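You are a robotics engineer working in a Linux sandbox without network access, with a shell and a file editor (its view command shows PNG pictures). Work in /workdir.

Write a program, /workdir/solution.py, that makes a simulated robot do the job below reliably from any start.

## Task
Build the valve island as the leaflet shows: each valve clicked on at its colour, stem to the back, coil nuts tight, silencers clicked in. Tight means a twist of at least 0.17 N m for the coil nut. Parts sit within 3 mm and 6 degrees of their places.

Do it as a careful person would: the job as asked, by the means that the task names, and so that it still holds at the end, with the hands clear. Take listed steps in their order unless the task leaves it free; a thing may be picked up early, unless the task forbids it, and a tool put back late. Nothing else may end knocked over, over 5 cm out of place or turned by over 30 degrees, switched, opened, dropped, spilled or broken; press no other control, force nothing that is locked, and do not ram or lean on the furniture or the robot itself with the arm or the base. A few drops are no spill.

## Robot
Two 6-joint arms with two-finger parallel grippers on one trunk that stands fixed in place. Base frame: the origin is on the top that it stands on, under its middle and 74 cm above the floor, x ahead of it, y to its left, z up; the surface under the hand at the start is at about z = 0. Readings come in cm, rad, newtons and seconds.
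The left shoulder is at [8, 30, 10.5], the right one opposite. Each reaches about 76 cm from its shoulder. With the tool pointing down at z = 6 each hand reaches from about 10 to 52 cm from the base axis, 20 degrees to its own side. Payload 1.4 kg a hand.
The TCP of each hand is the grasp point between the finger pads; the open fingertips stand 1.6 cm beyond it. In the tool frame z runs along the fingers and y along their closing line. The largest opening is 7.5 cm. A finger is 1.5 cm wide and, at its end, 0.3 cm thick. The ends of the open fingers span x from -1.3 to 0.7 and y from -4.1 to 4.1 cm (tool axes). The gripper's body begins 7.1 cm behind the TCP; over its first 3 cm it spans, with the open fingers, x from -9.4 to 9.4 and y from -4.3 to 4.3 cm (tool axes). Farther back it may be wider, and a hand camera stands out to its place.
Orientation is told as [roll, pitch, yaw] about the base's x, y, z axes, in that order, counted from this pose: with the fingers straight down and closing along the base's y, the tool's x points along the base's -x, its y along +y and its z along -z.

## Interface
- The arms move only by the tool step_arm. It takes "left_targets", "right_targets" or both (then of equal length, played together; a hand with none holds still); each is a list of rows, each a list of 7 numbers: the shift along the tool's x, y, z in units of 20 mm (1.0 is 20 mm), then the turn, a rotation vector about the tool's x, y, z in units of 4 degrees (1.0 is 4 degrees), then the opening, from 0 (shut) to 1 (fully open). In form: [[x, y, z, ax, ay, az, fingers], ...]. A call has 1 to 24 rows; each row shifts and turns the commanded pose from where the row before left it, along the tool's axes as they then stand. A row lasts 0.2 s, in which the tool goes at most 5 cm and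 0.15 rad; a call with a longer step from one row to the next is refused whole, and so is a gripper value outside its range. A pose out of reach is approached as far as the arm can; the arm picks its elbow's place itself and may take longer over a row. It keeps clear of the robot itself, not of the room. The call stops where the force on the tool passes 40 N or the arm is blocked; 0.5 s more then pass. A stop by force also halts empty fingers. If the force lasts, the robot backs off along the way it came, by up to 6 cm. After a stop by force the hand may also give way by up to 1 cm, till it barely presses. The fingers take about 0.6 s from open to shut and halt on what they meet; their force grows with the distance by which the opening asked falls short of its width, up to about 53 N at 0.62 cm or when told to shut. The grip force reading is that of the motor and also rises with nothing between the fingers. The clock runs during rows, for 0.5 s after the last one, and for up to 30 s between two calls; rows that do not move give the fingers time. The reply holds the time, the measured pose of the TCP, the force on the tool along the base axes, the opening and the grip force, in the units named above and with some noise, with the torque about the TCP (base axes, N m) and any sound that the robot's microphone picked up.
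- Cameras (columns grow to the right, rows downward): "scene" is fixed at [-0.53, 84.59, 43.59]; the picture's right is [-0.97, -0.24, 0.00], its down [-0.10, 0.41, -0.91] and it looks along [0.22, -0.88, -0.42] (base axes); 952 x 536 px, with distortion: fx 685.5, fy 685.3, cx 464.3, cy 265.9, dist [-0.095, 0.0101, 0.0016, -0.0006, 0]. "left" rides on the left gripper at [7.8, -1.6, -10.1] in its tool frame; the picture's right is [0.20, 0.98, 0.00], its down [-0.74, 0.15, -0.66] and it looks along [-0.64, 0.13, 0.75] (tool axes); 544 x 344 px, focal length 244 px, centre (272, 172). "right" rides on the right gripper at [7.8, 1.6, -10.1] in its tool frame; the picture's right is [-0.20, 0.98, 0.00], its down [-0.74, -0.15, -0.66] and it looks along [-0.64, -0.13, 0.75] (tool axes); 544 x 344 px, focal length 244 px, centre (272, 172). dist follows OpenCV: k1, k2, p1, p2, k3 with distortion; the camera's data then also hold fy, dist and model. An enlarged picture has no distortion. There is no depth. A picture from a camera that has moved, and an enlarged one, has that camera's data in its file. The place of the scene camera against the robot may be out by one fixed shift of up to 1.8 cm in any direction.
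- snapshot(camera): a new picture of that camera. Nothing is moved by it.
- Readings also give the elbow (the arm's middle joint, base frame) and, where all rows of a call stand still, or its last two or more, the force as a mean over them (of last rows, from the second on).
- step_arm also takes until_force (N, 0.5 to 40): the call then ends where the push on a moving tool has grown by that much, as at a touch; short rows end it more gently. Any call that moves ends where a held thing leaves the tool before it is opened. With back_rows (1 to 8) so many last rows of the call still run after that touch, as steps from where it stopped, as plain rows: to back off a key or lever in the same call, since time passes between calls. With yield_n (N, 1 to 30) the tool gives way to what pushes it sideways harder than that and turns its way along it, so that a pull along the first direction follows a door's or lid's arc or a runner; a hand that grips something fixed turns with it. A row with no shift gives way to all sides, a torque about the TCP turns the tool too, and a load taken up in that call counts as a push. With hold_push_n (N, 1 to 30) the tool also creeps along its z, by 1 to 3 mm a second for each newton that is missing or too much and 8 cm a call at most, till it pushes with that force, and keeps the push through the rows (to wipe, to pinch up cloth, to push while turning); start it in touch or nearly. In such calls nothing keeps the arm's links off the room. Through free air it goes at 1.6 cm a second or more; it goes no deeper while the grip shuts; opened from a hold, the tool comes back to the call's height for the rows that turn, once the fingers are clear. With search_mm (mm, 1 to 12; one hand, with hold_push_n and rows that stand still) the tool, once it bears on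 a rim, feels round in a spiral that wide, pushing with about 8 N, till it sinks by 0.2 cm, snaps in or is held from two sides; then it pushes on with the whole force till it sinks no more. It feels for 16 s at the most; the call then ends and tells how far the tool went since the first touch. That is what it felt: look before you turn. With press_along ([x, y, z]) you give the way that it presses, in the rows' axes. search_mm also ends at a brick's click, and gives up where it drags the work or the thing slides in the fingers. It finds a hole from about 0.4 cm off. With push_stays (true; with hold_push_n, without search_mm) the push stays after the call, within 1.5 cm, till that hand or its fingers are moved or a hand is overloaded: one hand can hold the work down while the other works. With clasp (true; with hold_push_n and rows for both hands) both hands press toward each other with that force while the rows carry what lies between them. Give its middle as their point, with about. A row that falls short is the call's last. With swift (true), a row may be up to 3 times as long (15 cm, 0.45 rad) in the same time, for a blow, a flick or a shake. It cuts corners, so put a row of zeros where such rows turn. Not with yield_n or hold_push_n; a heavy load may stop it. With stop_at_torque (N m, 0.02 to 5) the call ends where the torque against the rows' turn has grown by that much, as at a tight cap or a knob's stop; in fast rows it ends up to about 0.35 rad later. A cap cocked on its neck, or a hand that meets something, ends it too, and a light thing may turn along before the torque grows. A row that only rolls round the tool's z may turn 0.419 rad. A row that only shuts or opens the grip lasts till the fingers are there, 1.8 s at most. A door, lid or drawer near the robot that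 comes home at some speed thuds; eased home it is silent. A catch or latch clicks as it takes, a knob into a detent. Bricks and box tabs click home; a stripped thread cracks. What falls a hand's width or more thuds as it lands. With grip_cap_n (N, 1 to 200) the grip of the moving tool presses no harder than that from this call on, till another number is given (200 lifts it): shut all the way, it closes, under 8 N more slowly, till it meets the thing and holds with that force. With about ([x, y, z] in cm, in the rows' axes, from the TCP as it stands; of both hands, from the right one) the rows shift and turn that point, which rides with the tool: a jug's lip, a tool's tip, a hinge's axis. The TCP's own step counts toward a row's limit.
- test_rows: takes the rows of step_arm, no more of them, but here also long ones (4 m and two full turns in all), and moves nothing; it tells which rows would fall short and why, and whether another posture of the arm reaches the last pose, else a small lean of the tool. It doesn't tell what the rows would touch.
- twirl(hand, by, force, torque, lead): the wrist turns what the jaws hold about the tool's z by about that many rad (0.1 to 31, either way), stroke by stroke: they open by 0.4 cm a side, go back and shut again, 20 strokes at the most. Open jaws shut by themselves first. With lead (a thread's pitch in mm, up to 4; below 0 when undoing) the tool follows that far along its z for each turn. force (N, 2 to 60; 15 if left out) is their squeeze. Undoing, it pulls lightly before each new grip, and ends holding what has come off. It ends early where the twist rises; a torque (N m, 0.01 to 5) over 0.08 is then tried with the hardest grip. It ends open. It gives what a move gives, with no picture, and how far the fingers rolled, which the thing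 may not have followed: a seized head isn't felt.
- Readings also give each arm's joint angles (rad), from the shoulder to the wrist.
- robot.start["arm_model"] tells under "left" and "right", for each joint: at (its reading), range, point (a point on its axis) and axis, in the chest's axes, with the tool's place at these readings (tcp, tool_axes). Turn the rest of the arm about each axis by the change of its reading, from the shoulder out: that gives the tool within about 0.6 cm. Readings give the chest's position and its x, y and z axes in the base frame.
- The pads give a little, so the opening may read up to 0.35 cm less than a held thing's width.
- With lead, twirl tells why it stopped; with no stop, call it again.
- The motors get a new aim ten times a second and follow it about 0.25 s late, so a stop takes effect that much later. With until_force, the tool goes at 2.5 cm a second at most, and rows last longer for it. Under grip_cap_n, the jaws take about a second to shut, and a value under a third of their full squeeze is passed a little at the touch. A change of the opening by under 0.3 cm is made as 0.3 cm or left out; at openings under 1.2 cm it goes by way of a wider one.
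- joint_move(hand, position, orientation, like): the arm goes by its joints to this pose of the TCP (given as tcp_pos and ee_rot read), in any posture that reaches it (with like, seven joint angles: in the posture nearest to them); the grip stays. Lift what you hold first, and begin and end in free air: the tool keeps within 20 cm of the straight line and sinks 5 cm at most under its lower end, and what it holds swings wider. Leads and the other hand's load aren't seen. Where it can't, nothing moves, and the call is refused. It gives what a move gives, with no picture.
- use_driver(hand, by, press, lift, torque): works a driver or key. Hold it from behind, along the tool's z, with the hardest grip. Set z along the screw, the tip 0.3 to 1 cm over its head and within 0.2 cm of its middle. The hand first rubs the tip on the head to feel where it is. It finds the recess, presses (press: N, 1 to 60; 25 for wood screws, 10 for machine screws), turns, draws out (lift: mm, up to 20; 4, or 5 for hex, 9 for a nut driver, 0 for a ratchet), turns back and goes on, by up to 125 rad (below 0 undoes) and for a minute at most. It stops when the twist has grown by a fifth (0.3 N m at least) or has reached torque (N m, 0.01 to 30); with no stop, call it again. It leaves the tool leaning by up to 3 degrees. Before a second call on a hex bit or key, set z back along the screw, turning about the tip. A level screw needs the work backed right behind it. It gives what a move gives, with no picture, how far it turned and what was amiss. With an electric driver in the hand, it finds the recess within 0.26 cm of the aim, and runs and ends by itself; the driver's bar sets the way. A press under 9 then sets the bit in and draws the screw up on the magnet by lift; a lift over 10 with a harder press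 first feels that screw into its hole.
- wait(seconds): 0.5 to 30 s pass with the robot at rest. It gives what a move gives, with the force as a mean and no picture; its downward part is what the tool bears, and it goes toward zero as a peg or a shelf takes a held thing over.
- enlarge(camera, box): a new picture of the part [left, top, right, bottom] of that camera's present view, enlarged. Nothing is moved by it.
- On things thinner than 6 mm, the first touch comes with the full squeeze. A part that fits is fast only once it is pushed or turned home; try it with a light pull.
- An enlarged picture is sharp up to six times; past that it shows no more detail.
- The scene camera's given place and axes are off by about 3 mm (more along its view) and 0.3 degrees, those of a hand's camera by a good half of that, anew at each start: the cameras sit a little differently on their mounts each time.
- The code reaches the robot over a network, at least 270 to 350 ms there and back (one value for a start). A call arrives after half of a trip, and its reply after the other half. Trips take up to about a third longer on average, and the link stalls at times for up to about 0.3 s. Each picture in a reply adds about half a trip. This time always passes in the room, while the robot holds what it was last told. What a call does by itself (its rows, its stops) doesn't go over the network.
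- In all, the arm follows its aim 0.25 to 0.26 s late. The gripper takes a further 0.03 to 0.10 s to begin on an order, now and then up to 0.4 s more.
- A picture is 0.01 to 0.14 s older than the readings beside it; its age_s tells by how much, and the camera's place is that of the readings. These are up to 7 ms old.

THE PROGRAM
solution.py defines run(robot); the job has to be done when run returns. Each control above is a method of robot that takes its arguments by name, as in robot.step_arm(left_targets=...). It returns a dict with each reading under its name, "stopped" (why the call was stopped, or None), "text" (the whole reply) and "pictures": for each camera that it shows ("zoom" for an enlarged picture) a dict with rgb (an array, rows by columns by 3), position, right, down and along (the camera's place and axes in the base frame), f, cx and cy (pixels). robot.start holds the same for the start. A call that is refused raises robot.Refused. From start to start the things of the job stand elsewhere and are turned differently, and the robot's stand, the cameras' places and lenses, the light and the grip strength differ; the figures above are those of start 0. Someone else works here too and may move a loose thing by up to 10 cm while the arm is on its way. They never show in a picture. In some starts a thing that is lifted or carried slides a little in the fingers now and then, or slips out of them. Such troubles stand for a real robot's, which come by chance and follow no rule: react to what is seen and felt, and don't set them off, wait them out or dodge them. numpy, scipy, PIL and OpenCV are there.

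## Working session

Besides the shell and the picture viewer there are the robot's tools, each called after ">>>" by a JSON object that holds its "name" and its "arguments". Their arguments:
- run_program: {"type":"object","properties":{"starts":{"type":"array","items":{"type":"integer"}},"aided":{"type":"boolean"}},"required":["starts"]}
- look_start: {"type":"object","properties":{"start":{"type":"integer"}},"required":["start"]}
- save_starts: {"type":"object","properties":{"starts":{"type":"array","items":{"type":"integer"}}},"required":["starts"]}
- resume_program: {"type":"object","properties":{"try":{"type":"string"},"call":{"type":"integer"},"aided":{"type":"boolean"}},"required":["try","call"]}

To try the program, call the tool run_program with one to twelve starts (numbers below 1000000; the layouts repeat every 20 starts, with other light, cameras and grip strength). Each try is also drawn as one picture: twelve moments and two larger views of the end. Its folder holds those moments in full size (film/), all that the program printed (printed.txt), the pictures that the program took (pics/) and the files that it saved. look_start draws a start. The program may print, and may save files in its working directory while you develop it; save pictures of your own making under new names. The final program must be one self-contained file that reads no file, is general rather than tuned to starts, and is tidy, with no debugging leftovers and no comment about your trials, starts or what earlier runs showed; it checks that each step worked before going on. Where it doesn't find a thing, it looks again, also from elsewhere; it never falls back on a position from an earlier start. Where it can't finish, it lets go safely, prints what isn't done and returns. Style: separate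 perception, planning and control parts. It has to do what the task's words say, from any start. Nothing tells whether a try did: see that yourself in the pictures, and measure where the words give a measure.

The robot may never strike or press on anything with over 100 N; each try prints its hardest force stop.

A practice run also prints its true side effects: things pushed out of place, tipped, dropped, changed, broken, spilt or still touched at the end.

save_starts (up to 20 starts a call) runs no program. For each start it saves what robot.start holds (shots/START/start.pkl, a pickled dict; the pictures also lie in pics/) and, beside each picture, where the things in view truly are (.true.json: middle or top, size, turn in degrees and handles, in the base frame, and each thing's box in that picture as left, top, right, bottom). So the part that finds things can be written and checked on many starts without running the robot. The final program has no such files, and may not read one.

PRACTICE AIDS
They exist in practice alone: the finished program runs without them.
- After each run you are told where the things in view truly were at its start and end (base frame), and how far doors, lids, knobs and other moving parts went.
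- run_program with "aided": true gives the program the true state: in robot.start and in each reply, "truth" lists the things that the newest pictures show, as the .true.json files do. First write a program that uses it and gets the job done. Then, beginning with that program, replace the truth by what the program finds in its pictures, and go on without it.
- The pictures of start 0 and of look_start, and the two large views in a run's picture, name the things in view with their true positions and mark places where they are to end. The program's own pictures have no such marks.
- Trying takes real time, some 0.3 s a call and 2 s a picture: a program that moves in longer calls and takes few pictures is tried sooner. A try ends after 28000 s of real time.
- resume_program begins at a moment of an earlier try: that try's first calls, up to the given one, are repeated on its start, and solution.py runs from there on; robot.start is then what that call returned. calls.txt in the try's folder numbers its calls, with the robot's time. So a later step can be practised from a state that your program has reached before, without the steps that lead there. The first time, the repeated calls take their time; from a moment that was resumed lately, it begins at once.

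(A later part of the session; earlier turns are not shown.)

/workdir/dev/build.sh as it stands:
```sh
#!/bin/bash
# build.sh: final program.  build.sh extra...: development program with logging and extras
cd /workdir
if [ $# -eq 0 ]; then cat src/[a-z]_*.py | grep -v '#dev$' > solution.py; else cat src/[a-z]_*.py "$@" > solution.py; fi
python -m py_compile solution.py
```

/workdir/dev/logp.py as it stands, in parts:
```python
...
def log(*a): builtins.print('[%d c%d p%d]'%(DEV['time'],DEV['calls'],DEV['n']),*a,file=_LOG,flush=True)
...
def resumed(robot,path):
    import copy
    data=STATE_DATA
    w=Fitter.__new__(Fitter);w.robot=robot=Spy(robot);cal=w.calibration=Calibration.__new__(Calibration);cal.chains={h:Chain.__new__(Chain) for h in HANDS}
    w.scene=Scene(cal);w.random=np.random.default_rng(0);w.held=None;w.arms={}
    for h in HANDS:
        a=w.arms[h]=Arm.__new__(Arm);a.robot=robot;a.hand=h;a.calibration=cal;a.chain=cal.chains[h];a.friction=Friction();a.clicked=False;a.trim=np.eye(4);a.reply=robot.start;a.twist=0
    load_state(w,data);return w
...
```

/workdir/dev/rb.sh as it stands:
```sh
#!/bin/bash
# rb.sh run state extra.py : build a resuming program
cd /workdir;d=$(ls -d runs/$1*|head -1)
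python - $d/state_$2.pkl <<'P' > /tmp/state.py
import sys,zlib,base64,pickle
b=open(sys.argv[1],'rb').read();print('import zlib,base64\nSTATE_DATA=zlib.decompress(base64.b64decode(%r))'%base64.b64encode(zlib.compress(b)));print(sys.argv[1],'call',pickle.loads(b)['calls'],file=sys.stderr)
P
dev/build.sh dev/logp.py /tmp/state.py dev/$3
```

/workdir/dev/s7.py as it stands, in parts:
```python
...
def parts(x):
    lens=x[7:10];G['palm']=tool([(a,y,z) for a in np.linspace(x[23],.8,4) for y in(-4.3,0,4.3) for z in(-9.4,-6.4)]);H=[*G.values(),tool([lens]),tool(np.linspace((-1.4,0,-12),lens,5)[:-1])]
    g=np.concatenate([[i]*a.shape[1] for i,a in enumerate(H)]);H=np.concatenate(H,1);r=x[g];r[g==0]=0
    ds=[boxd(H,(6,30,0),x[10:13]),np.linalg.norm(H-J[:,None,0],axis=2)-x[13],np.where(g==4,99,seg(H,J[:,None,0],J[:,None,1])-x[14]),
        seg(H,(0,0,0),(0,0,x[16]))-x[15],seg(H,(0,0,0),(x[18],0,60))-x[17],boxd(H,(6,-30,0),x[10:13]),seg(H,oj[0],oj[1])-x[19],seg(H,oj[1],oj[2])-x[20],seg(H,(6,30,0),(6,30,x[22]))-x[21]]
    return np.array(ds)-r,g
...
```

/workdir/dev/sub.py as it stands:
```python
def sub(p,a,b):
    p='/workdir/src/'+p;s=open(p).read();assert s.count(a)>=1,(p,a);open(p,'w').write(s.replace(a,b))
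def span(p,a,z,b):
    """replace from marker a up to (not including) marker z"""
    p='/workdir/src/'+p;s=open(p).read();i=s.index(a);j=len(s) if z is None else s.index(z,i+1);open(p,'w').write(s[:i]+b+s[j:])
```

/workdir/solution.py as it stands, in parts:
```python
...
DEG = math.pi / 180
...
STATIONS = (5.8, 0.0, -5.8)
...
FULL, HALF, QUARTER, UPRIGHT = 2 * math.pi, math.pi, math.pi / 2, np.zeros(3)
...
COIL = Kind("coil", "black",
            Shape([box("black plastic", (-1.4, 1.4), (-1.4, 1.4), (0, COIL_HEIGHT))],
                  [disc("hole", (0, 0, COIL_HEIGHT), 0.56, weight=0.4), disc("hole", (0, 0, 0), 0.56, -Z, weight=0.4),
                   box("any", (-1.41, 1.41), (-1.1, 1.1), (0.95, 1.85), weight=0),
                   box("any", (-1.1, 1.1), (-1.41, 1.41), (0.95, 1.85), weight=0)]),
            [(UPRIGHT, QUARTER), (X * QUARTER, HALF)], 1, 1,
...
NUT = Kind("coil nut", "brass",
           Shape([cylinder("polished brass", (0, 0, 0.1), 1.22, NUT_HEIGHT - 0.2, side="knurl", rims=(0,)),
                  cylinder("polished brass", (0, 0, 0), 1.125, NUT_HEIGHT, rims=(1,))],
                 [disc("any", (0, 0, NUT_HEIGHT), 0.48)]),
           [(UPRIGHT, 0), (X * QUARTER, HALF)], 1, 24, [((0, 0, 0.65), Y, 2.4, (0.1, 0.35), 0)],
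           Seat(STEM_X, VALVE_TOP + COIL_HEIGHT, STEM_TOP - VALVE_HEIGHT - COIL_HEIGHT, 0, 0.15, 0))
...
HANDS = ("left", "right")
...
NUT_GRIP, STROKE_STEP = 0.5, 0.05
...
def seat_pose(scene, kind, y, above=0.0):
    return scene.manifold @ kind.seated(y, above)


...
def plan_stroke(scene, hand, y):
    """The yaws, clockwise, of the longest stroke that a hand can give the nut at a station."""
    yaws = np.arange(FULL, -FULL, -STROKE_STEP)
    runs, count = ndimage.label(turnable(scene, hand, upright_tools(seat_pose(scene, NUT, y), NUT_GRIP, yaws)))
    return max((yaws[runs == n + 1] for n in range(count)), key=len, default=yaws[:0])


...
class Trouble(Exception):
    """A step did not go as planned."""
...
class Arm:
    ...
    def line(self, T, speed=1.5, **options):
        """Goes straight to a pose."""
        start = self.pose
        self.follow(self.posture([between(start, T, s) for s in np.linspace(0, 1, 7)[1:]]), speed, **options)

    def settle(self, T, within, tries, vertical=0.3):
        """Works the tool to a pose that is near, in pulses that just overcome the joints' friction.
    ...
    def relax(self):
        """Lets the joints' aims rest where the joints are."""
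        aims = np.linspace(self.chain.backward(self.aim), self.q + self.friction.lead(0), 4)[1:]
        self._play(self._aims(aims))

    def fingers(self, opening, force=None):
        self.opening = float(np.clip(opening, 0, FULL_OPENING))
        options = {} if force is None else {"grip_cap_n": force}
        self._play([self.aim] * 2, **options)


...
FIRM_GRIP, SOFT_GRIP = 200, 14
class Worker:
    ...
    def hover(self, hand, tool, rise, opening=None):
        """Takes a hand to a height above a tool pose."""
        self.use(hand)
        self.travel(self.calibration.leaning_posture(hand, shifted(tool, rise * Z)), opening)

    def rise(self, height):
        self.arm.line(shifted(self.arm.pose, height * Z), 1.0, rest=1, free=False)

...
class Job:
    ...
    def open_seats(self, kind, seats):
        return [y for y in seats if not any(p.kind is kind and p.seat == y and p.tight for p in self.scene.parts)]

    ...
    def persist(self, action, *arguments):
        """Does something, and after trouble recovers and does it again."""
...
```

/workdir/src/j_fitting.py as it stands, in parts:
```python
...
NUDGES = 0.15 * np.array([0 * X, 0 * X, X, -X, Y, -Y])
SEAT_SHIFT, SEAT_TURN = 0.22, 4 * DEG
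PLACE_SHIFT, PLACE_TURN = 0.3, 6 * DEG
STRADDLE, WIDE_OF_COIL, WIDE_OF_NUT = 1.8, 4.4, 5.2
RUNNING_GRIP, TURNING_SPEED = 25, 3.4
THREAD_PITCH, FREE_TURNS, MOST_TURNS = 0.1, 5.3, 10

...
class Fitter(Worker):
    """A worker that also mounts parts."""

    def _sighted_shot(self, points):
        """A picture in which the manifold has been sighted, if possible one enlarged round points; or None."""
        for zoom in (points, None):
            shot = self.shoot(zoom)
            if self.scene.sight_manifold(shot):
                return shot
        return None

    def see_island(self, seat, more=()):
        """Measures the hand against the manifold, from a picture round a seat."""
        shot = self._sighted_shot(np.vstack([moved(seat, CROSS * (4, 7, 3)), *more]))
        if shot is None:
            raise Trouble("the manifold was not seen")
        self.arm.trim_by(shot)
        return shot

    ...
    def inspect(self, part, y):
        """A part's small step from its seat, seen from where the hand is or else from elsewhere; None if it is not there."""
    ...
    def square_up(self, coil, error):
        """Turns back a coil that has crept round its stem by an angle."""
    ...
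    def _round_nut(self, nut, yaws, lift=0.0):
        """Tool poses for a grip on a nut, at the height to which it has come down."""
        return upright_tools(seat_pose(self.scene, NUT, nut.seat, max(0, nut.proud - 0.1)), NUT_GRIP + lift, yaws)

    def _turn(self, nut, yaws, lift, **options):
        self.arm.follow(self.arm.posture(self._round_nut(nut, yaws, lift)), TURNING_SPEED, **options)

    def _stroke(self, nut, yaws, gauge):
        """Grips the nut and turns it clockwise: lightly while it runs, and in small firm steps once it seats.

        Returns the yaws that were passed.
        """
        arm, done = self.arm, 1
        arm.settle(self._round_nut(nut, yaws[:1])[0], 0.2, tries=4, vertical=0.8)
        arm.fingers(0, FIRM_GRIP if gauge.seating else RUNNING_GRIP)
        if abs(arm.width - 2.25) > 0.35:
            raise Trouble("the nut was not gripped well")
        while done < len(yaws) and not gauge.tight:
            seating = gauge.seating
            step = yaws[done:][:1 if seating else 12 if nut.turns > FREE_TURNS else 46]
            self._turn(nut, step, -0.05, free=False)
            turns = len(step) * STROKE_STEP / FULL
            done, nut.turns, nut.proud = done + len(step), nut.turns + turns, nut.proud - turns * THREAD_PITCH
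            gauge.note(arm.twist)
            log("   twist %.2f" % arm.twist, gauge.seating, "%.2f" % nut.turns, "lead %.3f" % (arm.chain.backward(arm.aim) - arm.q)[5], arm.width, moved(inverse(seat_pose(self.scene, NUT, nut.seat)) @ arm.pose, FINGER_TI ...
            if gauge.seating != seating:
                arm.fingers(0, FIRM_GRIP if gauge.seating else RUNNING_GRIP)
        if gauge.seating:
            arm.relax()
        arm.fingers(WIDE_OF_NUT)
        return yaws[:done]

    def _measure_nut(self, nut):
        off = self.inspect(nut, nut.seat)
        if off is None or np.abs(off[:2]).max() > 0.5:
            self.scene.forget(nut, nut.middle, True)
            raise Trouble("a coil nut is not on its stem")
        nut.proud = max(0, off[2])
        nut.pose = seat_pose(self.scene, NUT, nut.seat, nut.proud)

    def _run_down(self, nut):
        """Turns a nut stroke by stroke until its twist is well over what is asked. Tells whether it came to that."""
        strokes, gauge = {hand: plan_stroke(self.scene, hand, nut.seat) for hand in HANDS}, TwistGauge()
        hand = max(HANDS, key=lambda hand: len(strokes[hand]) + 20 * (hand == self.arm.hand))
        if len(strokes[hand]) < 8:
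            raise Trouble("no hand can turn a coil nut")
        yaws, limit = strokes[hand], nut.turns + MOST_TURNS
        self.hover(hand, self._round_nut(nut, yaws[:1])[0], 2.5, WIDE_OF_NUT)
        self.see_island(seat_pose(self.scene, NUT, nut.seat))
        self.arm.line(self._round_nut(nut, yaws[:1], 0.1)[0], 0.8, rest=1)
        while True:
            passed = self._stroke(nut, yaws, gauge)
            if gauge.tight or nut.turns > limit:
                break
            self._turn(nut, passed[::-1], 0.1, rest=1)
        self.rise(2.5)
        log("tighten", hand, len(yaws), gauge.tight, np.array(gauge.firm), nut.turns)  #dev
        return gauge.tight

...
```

```bash
cd /workdir; cat dev/sub.py; grep -n "twist\|tighten" runs/031*start4*/log.txt | tail -40 | cut -c1-150; grep -h "off seat coil " runs/029*/log.txt runs/031*/log.txt | grep -v nut | cut -c1-190 | head -40
```

```text
def sub(p,a,b):
    p='/workdir/src/'+p;s=open(p).read();assert s.count(a)>=1,(p,a);open(p,'w').write(s.replace(a,b))
def span(p,a,z,b):
    """replace from marker a up to (not including) marker z"""
    p='/workdir/src/'+p;s=open(p).read();i=s.index(a);j=len(s) if z is None else s.index(z,i+1);open(p,'w').write(s[:i]+b+s[j:])
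259:[1473 c631 p99]    twist 0.10 False 5.71 lead -0.025 2.14
260:[1476 c632 p99]    twist 0.07 False 5.81 lead -0.028 2.14
261:[1478 c633 p99]    twist 0.08 False 5.90 lead -0.027 2.14
262:[1481 c634 p99]    twist 0.12 False 6.00 lead -0.026 2.14
263:[1483 c635 p99]    twist 0.06 False 6.10 lead -0.024 2.14
264:[1485 c636 p99]    twist 0.22 True 6.19 lead -0.039 2.14
265:[1488 c638 p99]    twist 0.28 True 6.20 lead -0.035 2.11
266:[1489 c639 p99]    twist 0.28 True 6.21 lead -0.043 2.11
267:[1491 c640 p99]    twist 0.34 True 6.22 lead -0.047 2.11
268:[1492 c641 p99]    twist 0.39 True 6.22 lead -0.049 2.11
269:[1493 c642 p99]    twist 0.44 True 6.23 lead -0.059 2.11
270:[1499 c645 p99] tighten left 82 True [0.0, 0.0, np.float64(0.21000000000000002), np.float64(0.21000000000000002), np.float64(0.27), np.float64(0.3
295:[1623 c706 p110]    twist 0.07 False 0.62 lead 0.025 2.17
296:[1628 c707 p110]    twist 0.03 False 0.91 lead 0.032 2.17
297:[1650 c713 p110]    twist 0.07 False 1.27 lead 0.025 2.17
298:[1655 c714 p110]    twist 0.08 False 1.56 lead 0.031 2.17
299:[1677 c720 p110]    twist 0.08 False 1.93 lead 0.029 2.17
300:[1681 c721 p110]    twist 0.07 False 2.21 lead 0.026 2.17
301:[1704 c727 p110]    twist 0.03 False 2.58 lead 0.030 2.17
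302:[1708 c728 p110]    twist 0.06 False 2.86 lead 0.020 2.17
303:[1729 c733 p110]    twist 0.08 False 3.23 lead 0.024 2.17
304:[1733 c734 p110]    twist 0.03 False 3.52 lead 0.029 2.17
305:[1756 c740 p110]    twist 0.01 False 3.88 lead 0.026 2.17
306:[1760 c741 p110]    twist 0.06 False 4.17 lead 0.019 2.17
307:[1780 c746 p110]    twist 0.06 False 4.54 lead 0.025 2.17
308:[1785 c747 p110]    twist 0.04 False 4.82 lead 0.022 2.17
309:[1807 c753 p110]    twist 0.09 False 5.19 lead 0.020 2.17
310:[1812 c754 p110]    twist 0.06 False 5.47 lead 0.025 2.17
311:[1830 c759 p110]    twist 0.07 False 5.57 lead 0.023 2.17
312:[1832 c760 p110]    twist 0.01 False 5.67 lead 0.019 2.17
313:[1835 c761 p110]    twist 0.05 False 5.76 lead 0.022 2.17
314:[1837 c762 p110]    twist 0.04 False 5.86 lead 0.022 2.17
315:[1840 c763 p110]    twist 0.07 False 5.95 lead 0.023 2.17
316:[1842 c764 p110]    twist 0.01 False 6.05 lead 0.024 2.17
317:[1844 c765 p110]    twist 0.04 False 6.13 lead 0.018 2.17
318:[1864 c771 p110]    twist 0.06 False 6.22 lead 0.021 2.17
319:[1866 c772 p110]    twist 0.40 True 6.32 lead 0.052 2.17
320:[1869 c774 p110]    twist 0.44 True 6.33 lead 0.055 2.14
321:[1870 c775 p110]    twist 0.46 True 6.33 lead 0.060 2.14
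322:[1875 c778 p110] tighten right 83 True [0.0, 0.0, np.float64(0.38), np.float64(0.4)] 6.334366735057436
[577 c266 p65]   off seat coil q 0.68 0.68 share 0.92 [-0.01  0.02 -0.04  0.16 -0.26  0.32] TRUTH [30.2, 18.6, 7.4] yaw -90.0 tilt 0 err [-0.09 -0.   -0.04]
[618 c287 p70]   off seat coil q 0.85 0.88 share 0.92 [ 0.04 -0.08 -0.07  0.11 -0.07 -0.17] TRUTH [30.2, 12.8, 7.4] yaw -90.0 tilt 0 err [-0.03 -0.09 -0.07]
[685 c317 p75]   off seat coil q 0.93 0.93 share 0.90 [-0.01  0.01 -0.12  0.42 -0.55 -0.11] TRUTH [30.2, 7.0, 7.4] yaw -90.0 tilt 0 err [-0.04  0.06 -0.12]
[1854 c716 p117]   off seat coil q 0.52 0.53 share 0.62 [ 0.05 -0.05 -0.01  0.37  0.39 -0.97] TRUTH [30.2, 12.7, 7.4] yaw -92.0 tilt 0 err [ 0.15  0.09 -0.01]
[1859 c719 p119]   off seat coil q 0.57 0.62 share 0.62 [ 0.08  0.02 -0.12 -0.26  0.03 -1.11] TRUTH [30.2, 12.7, 7.4] yaw -92.0 tilt 0 err [ 0.18  0.17 -0.12]
[1859 c720 p120]   off seat coil q 0.59 0.58 share 0.54 [ 0.05 -0.06 -0.21  0.4   0.01 -0.73] TRUTH [30.2, 6.9, 7.4] yaw -91.0 tilt 0 err [ 0.15  0.07 -0.21]
[1859 c721 p121]   off seat coil q 0.70 0.71 share 0.72 [ 0.02  0.02 -0.05  0.78 -0.01 -0.35] TRUTH [30.1, 18.6, 7.4] yaw -90.0 tilt 0 err [ 0.24  0.04 -0.05]
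[630 c287 p69]   off seat coil q 0.69 0.74 share 0.91 [ 0.02  0.04 -0.11  0.02 -0.35  0.01] TRUTH [25.1, 8.7, 7.4] yaw -90.0 tilt 0 err [ 0.08 -0.1  -0.11]
[689 c316 p74]   off seat coil q 0.90 0.90 share 0.91 [ 0.02 -0.   -0.1   0.59 -0.35 -0.44] TRUTH [25.2, -3.1, 7.4] yaw -90.0 tilt 0 err [-0.07  0.14 -0.1 ]
[734 c339 p79]   off seat coil q 0.84 0.85 share 0.92 [-0.04 -0.03 -0.05  0.65 -0.19 -0.35] TRUTH [25.2, 2.7, 7.4] yaw -90.0 tilt 1 err [-0.19  0.18 -0.05]
[1875 c740 p119]   off seat coil q 0.63 0.68 share 0.70 [ 0.09  0.01 -0.09  0.78 -0.41 -1.27] TRUTH [25.2, 8.5, 7.4] yaw -92.0 tilt 0 err [ 0.04  0.24 -0.09]
[1875 c741 p120]   off seat coil q 0.68 0.70 share 0.63 [ 0.03 -0.04 -0.04  0.14 -0.51 -0.59] TRUTH [25.2, -3.0, 7.4] yaw -90.0 tilt 0 err [-0.15  0.11 -0.04]
[1875 c742 p121]   off seat coil q 0.52 0.56 share 0.62 [ 0.06 -0.04 -0.05  0.54 -0.45 -0.32] TRUTH [25.2, 2.8, 7.4] yaw -91.0 tilt 0 err [-0.05  0.1  -0.05]
[639 c316 p66]   off seat coil q 0.70 0.69 share 0.90 [-0.    0.02 -0.08  0.03 -0.39 -0.08] TRUTH [25.1, 12.1, 7.4] yaw -90.0 tilt 0 err [ 0.24 -0.43 -0.08]
[685 c343 p71]   off seat coil q 0.89 0.90 share 0.91 [ 0.   -0.06 -0.06 -0.52 -0.39  0.09] TRUTH [25.2, 17.8, 7.4] yaw -90.0 tilt 0 err [ 0.11 -0.38 -0.06]
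[722 c365 p76]   off seat coil q 0.87 0.88 share 0.91 [-0.   -0.04 -0.02 -0.35 -0.57  0.02] TRUTH [25.2, 23.6, 7.4] yaw -90.0 tilt 0 err [ 0.01 -0.36 -0.02]
[681 c336 p74]   off seat coil q 0.73 0.72 share 0.92 [-0.   -0.02  0.07 -0.44 -0.03 -0.64] TRUTH [20.2, -8.0, 7.4] yaw -90.0 tilt 0 err [0.1  0.02 0.07]
[745 c368 p79]   off seat coil q 0.74 0.74 share 0.90 [ 0.01  0.01 -0.09 -0.26  0.66  0.13] TRUTH [20.2, 3.6, 7.4] yaw -90.0 tilt 0 err [ 0.19  0.08 -0.09]
[805 c400 p84]   off seat coil q 0.88 0.88 share 0.90 [ 0.01 -0.   -0.07  0.26  1.09 -0.29] TRUTH [20.2, -2.2, 7.4] yaw -90.0 tilt 0 err [ 0.19  0.05 -0.07]
[2022 c859 p127]   off seat coil q 0.86 0.94 share 0.67 [ 0.12 -0.04 -0.01 -0.69 -2.21 -2.04] TRUTH [20.2, 3.6, 7.4] yaw -91.0 tilt 0 err [ 0.29  0.11 -0.01]
[2022 c859 p127]   off seat coil q 0.79 0.84 share 0.78 [ 0.01 -0.02 -0.   -0.43 -0.52 -7.23] TRUTH [20.2, -8.0, 7.4] yaw -97.0 tilt 0 err [ 0.18  0.12 -0.  ]
[2022 c859 p127]   off seat coil q 0.84 0.90 share 0.70 [ 0.03 -0.01  0.06  0.01 -0.73 -2.07] TRUTH [20.2, -2.2, 7.4] yaw -91.0 tilt 0 err [0.21 0.12 0.06]
[2022 c860 p128]   off seat coil q 0.82 0.86 share 0.78 [ 0.07 -0.06  0.01  0.38 -0.57 -6.43] TRUTH [20.2, -8.0, 7.4] yaw -97.0 tilt 0 err [0.24 0.07 0.01]
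[763 c371 p74]   off seat coil q 0.70 0.70 share 0.90 [-0.   -0.01 -0.06 -0.15  0.38 -0.13] TRUTH [30.2, -8.0, 7.4] yaw -90.0 tilt 0 err [-0.04 -0.   -0.06]
[810 c398 p79]   off seat coil q 0.65 0.63 share 0.90 [-0.01  0.   -0.1   0.22  0.65  0.13] TRUTH [30.2, -2.2, 7.4] yaw -90.0 tilt 0 err [-0.03  0.01 -0.1 ]
[859 c425 p84]   off seat coil q 0.93 0.94 share 0.89 [ 0.03  0.   -0.14 -0.82 -0.07  0.03] TRUTH [30.2, 3.5, 7.4] yaw -90.0 tilt 0 err [ 0.    0.15 -0.14]
[2020 c858 p125]   off seat coil q 0.78 0.80 share 0.70 [ 0.   -0.01  0.07  0.55  0.43  1.43] TRUTH [30.2, -8.1, 7.4] yaw -90.0 tilt 0 err [0.05 0.16 0.07]
[2020 c858 p125]   off seat coil q 0.83 0.87 share 0.76 [ 0.03  0.01  0.02  0.28  1.   -0.42] TRUTH [30.2, 3.6, 7.4] yaw -91.0 tilt 0 err [0.08 0.09 0.02]
[2020 c858 p125]   off seat coil q 0.74 0.80 share 0.69 [ 0.01 -0.01 -0.06 -0.19 -0.1  -2.29] TRUTH [30.2, -2.2, 7.4] yaw -92.0 tilt 0 err [ 0.04  0.08 -0.06]
[769 c367 p73]   off seat coil q 0.71 0.71 share 0.89 [ 0.01  0.   -0.12 -0.28 -0.07 -0.15] TRUTH [25.2, -13.0, 7.4] yaw -90.0 tilt 0 err [ 0.15 -0.31 -0.12]
[834 c401 p78]   off seat coil q 0.66 0.62 share 0.92 [ 0.03 -0.05  0.02  0.26 -0.03  0.18] TRUTH [25.2, -1.5, 7.4] yaw -90.0 tilt 0 err [ 0.21 -0.26  0.02]
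[897 c434 p83]   off seat coil q 0.61 0.59 share 0.90 [-0.    0.04 -0.07 -0.01 -0.14  0.31] TRUTH [25.2, -7.1, 7.4] yaw -90.0 tilt 0 err [ 0.18 -0.37 -0.07]
[663 c329 p68]   off seat coil q 0.71 0.71 share 0.91 [-0.04  0.    0.01 -0.79 -0.12 -0.98] TRUTH [30.2, -8.0, 7.4] yaw -90.0 tilt 0 err [-0.04  0.1   0.01]
[711 c358 p73]   off seat coil q 0.63 0.66 share 0.91 [ 0.03 -0.03 -0.08  0.05  1.24  0.17] TRUTH [30.2, -2.3, 7.4] yaw -90.0 tilt 0 err [ 0.05  0.15 -0.08]
[761 c386 p78]   off seat coil q 0.92 0.92 share 0.90 [ 0.01  0.   -0.1  -0.86 -0.44 -0.23] TRUTH [30.2, 3.5, 7.4] yaw -90.0 tilt 0 err [-0.    0.23 -0.1 ]
[759 c366 p73]   off seat coil q 0.69 0.75 share 0.90 [ 0.03 -0.04 -0.13 -0.52  0.31 -0.26] TRUTH [30.2, -8.0, 7.4] yaw -89.0 tilt 0 err [ 0.06 -0.1  -0.13]
[824 c396 p78]   off seat coil q 0.73 0.73 share 0.91 [-0.02  0.02  0.01 -0.24 -0.18  0.06] TRUTH [30.2, 3.6, 7.4] yaw -90.0 tilt 0 err [ 0.1  -0.06  0.01]
[880 c426 p83]   off seat coil q 0.92 0.92 share 0.89 [ 0.    0.03 -0.1   0.45 -0.46  0.07] TRUTH [30.2, -2.2, 7.4] yaw -90.0 tilt 0 err [ 0.08 -0.03 -0.1 ]
[2057 c847 p124]   off seat coil q 0.78 0.83 share 0.63 [ 0.01 -0.05 -0.03  0.29 -0.53  1.42] TRUTH [30.2, -8.1, 7.4] yaw -89.0 tilt 0 err [ 0.12 -0.06 -0.03]
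[2057 c847 p124]   off seat coil q 0.71 0.78 share 0.62 [ 0.24  0.01 -0.04  0.75 -2.99  0.17] TRUTH [30.2, -2.2, 7.4] yaw -90.0 tilt 0 err [ 0.32 -0.11 -0.04]
```

```bash
cd /workdir; cat > /tmp/ed.py <<'E'
import sys;sys.path.insert(0,'dev')
from sub import *
span('j_fitting.py','    def _run_down(self, nut):',None,'''    def _straddle(self, nut, end):
        """Brings open fingers round a nut, at one end of the longest stroke. Returns the stroke's yaws."""
        strokes = {hand: plan_stroke(self.scene, hand, nut.seat) for hand in HANDS}
        hand = max(HANDS, key=lambda hand: len(strokes[hand]) + 20 * (hand == self.arm.hand))
        if len(strokes[hand]) < 8:
            raise Trouble("no hand can turn a coil nut")
        yaw = [strokes[hand][end]]
        self.hover(hand, self._round_nut(nut, yaw)[0], 2.5, WIDE_OF_NUT)
        self.see_island(seat_pose(self.scene, NUT, nut.seat))
        self.arm.line(self._round_nut(nut, yaw, 0.1)[0], 0.8, rest=1)
        return strokes[hand]

    def _run_down(self, nut):
        """Turns a nut stroke by stroke until its twist is well over what is asked."""
        yaws, limit = self._straddle(nut, 0), nut.turns + MOST_TURNS
        while True:
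            passed = self._stroke(nut, yaws)
            if self.gauges[nut].tight or nut.turns > limit:
                break
            self._turn(nut, passed[::-1], 0.1, rest=1)
        self.rise(2.5)
        log("tighten", self.arm.hand, len(yaws), self.gauges[nut].tight, np.array(self.gauges[nut].firm), nut.turns)  #dev

    def _slacken(self, nut):
        """Undoes a nut just enough to free its coil."""
        yaws = self._straddle(nut, -1)[::-1][:SLACK_STEPS]
        self._grip_nut(nut, yaws[0], FIRM_GRIP)
        del self.gauges[nut]
        self._turn(nut, yaws[1:], 0, rest=1, free=False)
        nut.turns -= len(yaws) * STROKE_STEP / FULL
        self.arm.relax()
        self.arm.fingers(WIDE_OF_NUT)
        self.rise(2.5)

    def tighten(self, nut):
        """Tightens a nut, and checks that it is down and that its coil has stayed square."""
        self._measure_nut(nut)
        if not self.gauges[nut].tight:
            self._run_down(nut)
            self._measure_nut(nut)
        if nut.proud > SEAT_SHIFT or not self.gauges[nut].tight:
            del self.gauges[nut]
            raise Trouble("a coil nut is not tight")
        coil = next(part for part in self.scene.parts if part.kind is COIL and part.seat == nut.seat)
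        off = self.inspect(coil, coil.seat)
        if off is not None and abs(off[5]) > COIL_TURN and coil.mishaps < 2:
            coil.mishaps += 1
            self._slacken(nut)
            self.square_up(coil, off[5])
            raise Trouble("a coil has turned on its stem")
        nut.tight = True
''')
sub('j_fitting.py','''    def _stroke(self, nut, yaws, gauge):
''','''    def _grip_nut(self, nut, yaw, force):
        self.arm.settle(self._round_nut(nut, [yaw])[0], 0.2, tries=4, vertical=0.8)
        self.arm.fingers(0, force)
        if abs(self.arm.width - 2.25) > 0.35:
            raise Trouble("the nut was not gripped well")

    def _stroke(self, nut, yaws):
''')
sub('j_fitting.py','''        arm, done = self.arm, 1
        arm.settle(self._round_nut(nut, yaws[:1])[0], 0.2, tries=4, vertical=0.8)
        arm.fingers(0, FIRM_GRIP if gauge.seating else RUNNING_GRIP)
        if abs(arm.width - 2.25) > 0.35:
            raise Trouble("the nut was not gripped well")
''','''        arm, gauge, done = self.arm, self.gauges[nut], 1
        self._grip_nut(nut, yaws[0], FIRM_GRIP if gauge.seating else RUNNING_GRIP)
''')
sub('j_fitting.py','''    """A worker that also mounts parts."""

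''','''    """A worker that also mounts parts."""

    def __init__(self, robot):
        super().__init__(robot)
        self.gauges = collections.defaultdict(TwistGauge)

''')
sub('j_fitting.py','SEAT_SHIFT, SEAT_TURN = 0.22, 4 * DEG','SEAT_SHIFT, SEAT_TURN, COIL_TURN = 0.22, 4 * DEG, 4.5 * DEG')
sub('j_fitting.py','THREAD_PITCH, FREE_TURNS, MOST_TURNS = 0.1, 5.3, 10','THREAD_PITCH, FREE_TURNS, MOST_TURNS, SLACK_STEPS = 0.1, 5.3, 10, 40')
E
python /tmp/ed.py; sed -i 's/w.held=None;w.arms={}/w.held=None;w.arms={};w.gauges=collections.defaultdict(TwistGauge)/' dev/logp.py
cat > dev/e12.py <<'E'
def prepare(job):
    sc=job.scene
    for p in sc.parts:
        if p.mounted: p.pose=seat_pose(sc,p.kind,p.seat)
        if p.kind is NUT and p.mounted: p.tight=False;p.turns=6.3;job.fitter.gauges[p].firm=[.4,.4]
    def build():
        job.persist(job.install,NUT,job.open_seats(NUT,STATIONS));return []
    job.build=build
E
dev/build.sh; cp solution.py dev/final_fallback.py; dev/rb.sh 031_start11 p10 e12.py; grep -n mishaps src/*
```

```text
src/e_scene.py:17:        self.grip, self.seat, self.mishaps = None, None, 0
src/i_skills.py:170:            self.scene.forget(part, part.middle, part.mishaps > 0)
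src/i_skills.py:200:            part.mishaps += 1
src/j_fitting.py:150:        part.mishaps += 1
src/j_fitting.py:324:        if off is not None and abs(off[5]) > COIL_TURN and coil.mishaps < 2:
src/j_fitting.py:325:            coil.mishaps += 1runs/031_start11/state_p10.pkl call 528
```

>>> {"name": "resume_program", "arguments": {"try": "031_start11", "call": 528, "aided": true}}

```text
start 11: the program ran to its end; ended at 1256 s after 44 calls; force stops 0; side effects: none; picture: runs/036_start11/film.png
truly, at the start (base frame, cm): black gasket middle [38.2, 8.8, 1.6], turned -90.0 degrees; solenoid coil middle [5.7, -14.1, 1.4], turned 161.0 degrees; black gasket middle [38.2, 2.8, 1.6], turned -90.0 degrees; solenoid coil middle [36.7, -24.1, 1.4], turned 107.0 degrees; black gasket middle [38.2, -3.2, 1.6], turned -90.0 degrees; red valve middle [30.3, -6.4, 1.6], turned 97.0 degrees; coil nut middle [22.9, 15.1, 0.7], turned 178.0 degrees; yellow valve middle [29.7, 10.4, 1.6], turned 100.0 degrees; coil nut middle [12.2, 9.9, 0.7], turned 90.0 degrees; blue valve middle [28.9, 1.6, 3.4], turned -73.0 degrees; coil nut middle [27.4, 22.1, 0.7], turned 48.0 degrees; silencer middle [41.8, -8.0, 0.9], turned -79.0 degrees; silencer middle [33.0, -18.7, 0.9], turned 6.0 degrees; valve ball middle [33.7, 36.0, 2.1], turned -90.0 degrees; valve ball middle [33.7, 40.4, 2.1], turned -90.0 degrees; red gasket middle [33.7, 45.4, 1.6], turned -90.0 degrees
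truly, at the end (base frame, cm): black gasket middle [19.2, -2.2, 2.8], turned -89.0 degrees; solenoid coil middle [20.2, 3.6, 7.4], turned -90.0 degrees; black gasket middle [19.2, 3.6, 2.8], turned -91.0 degrees; solenoid coil middle [20.2, -2.2, 7.4], turned -90.0 degrees; black gasket middle [19.2, -8.0, 2.8], turned -90.0 degrees; solenoid coil middle [20.2, -8.0, 7.4], turned -88.0 degrees; red valve middle [19.2, 3.6, 6.4], turned -90.0 degrees; coil nut middle [22.9, 15.1, 0.7], turned 178.0 degrees; yellow valve middle [19.2, -2.2, 6.4], turned -90.0 degrees; coil nut middle [20.2, -8.0, 9.4], turned -34.0 degrees; blue valve middle [19.2, -8.0, 6.4], turned -91.0 degrees; coil nut middle [27.4, 22.1, 0.7], turned 48.0 degrees; silencer middle [33.0, -18.7, 0.9], turned 6.0 degrees; filter bowl middle [15.7, -52.0, 8.2], turned -90.0 degrees; bowl guard middle [15.7, -52.0, 7.7], turned -90.0 degrees; clogged element middle [15.7, -52.0, 6.9], turned -90.0 degrees
Not done: not mounted: 2 x coil nut; not mounted: 2 x silencer
```

```bash
cd /workdir; cut -c1-200 runs/036*/log.txt; dev/build.sh dev/logp.py
```

```text
[0 c529 p93]   off seat coil nut q 0.88 0.88 share 1.00 [ 0.03 -0.02  0.01  0.3   0.29 -0.01] TRUTH [20.2, -8.0, 9.4] yaw -29.0 tilt 0 err [0.19 0.03 0.06]
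[0 c530 p94]   off seat coil q 0.84 0.83 share 0.50 [ 0.01  0.   -0.17  0.44  0.43 -6.86] TRUTH [20.2, -8.0, 7.4] yaw -97.0 tilt 0 err [ 0.18  0.04 -0.17]
[1211 c551 p96] TROUBLE a coil has turned on its stem
[1211 c552 p97]   off seat coil nut q 0.86 0.86 share 1.00 [-0.03 -0.01  0.18  0.86 -0.27 -0.01] TRUTH [20.2, -8.0, 9.5] yaw 73.0 tilt 0 err [0.14 0.02 0.13]
[1232 c559 p98]    twist 0.07 False 6.08 lead -0.002 2.22 [ 0.04 -0.    0.52]
[1234 c560 p98]    twist 0.09 False 6.17 lead 0.018 2.17 [ 0.02 -0.01  0.51]
[1236 c561 p98]    twist 0.36 True 6.27 lead 0.041 2.2 [ 0.03 -0.09  0.44]
[1239 c563 p98]    twist 0.47 True 6.28 lead 0.048 2.19 [-0.   -0.1   0.44]
[1240 c564 p98]    twist 0.53 True 6.28 lead 0.055 2.19 [ 0.05 -0.07  0.43]
[1245 c567 p98] tighten right 84 True [0.   0.   0.38 0.44] 6.28408450569081
[1245 c568 p99]   off seat coil nut q 0.84 0.84 share 1.00 [ 0.01 -0.03  0.02  0.3   0.49  0.  ] TRUTH [20.2, -8.0, 9.4] yaw -34.0 tilt 0 err [0.19 0.01 0.07]
[1245 c569 p100]   off seat coil q 0.63 0.68 share 0.49 [ 0.07 -0.01 -0.03 -0.66 -0.01  1.61] TRUTH [20.2, -8.0, 7.4] yaw -88.0 tilt 0 err [ 0.24  0.05 -0.03]
[1255 c572 p100] END real 36 s cpu 2
```

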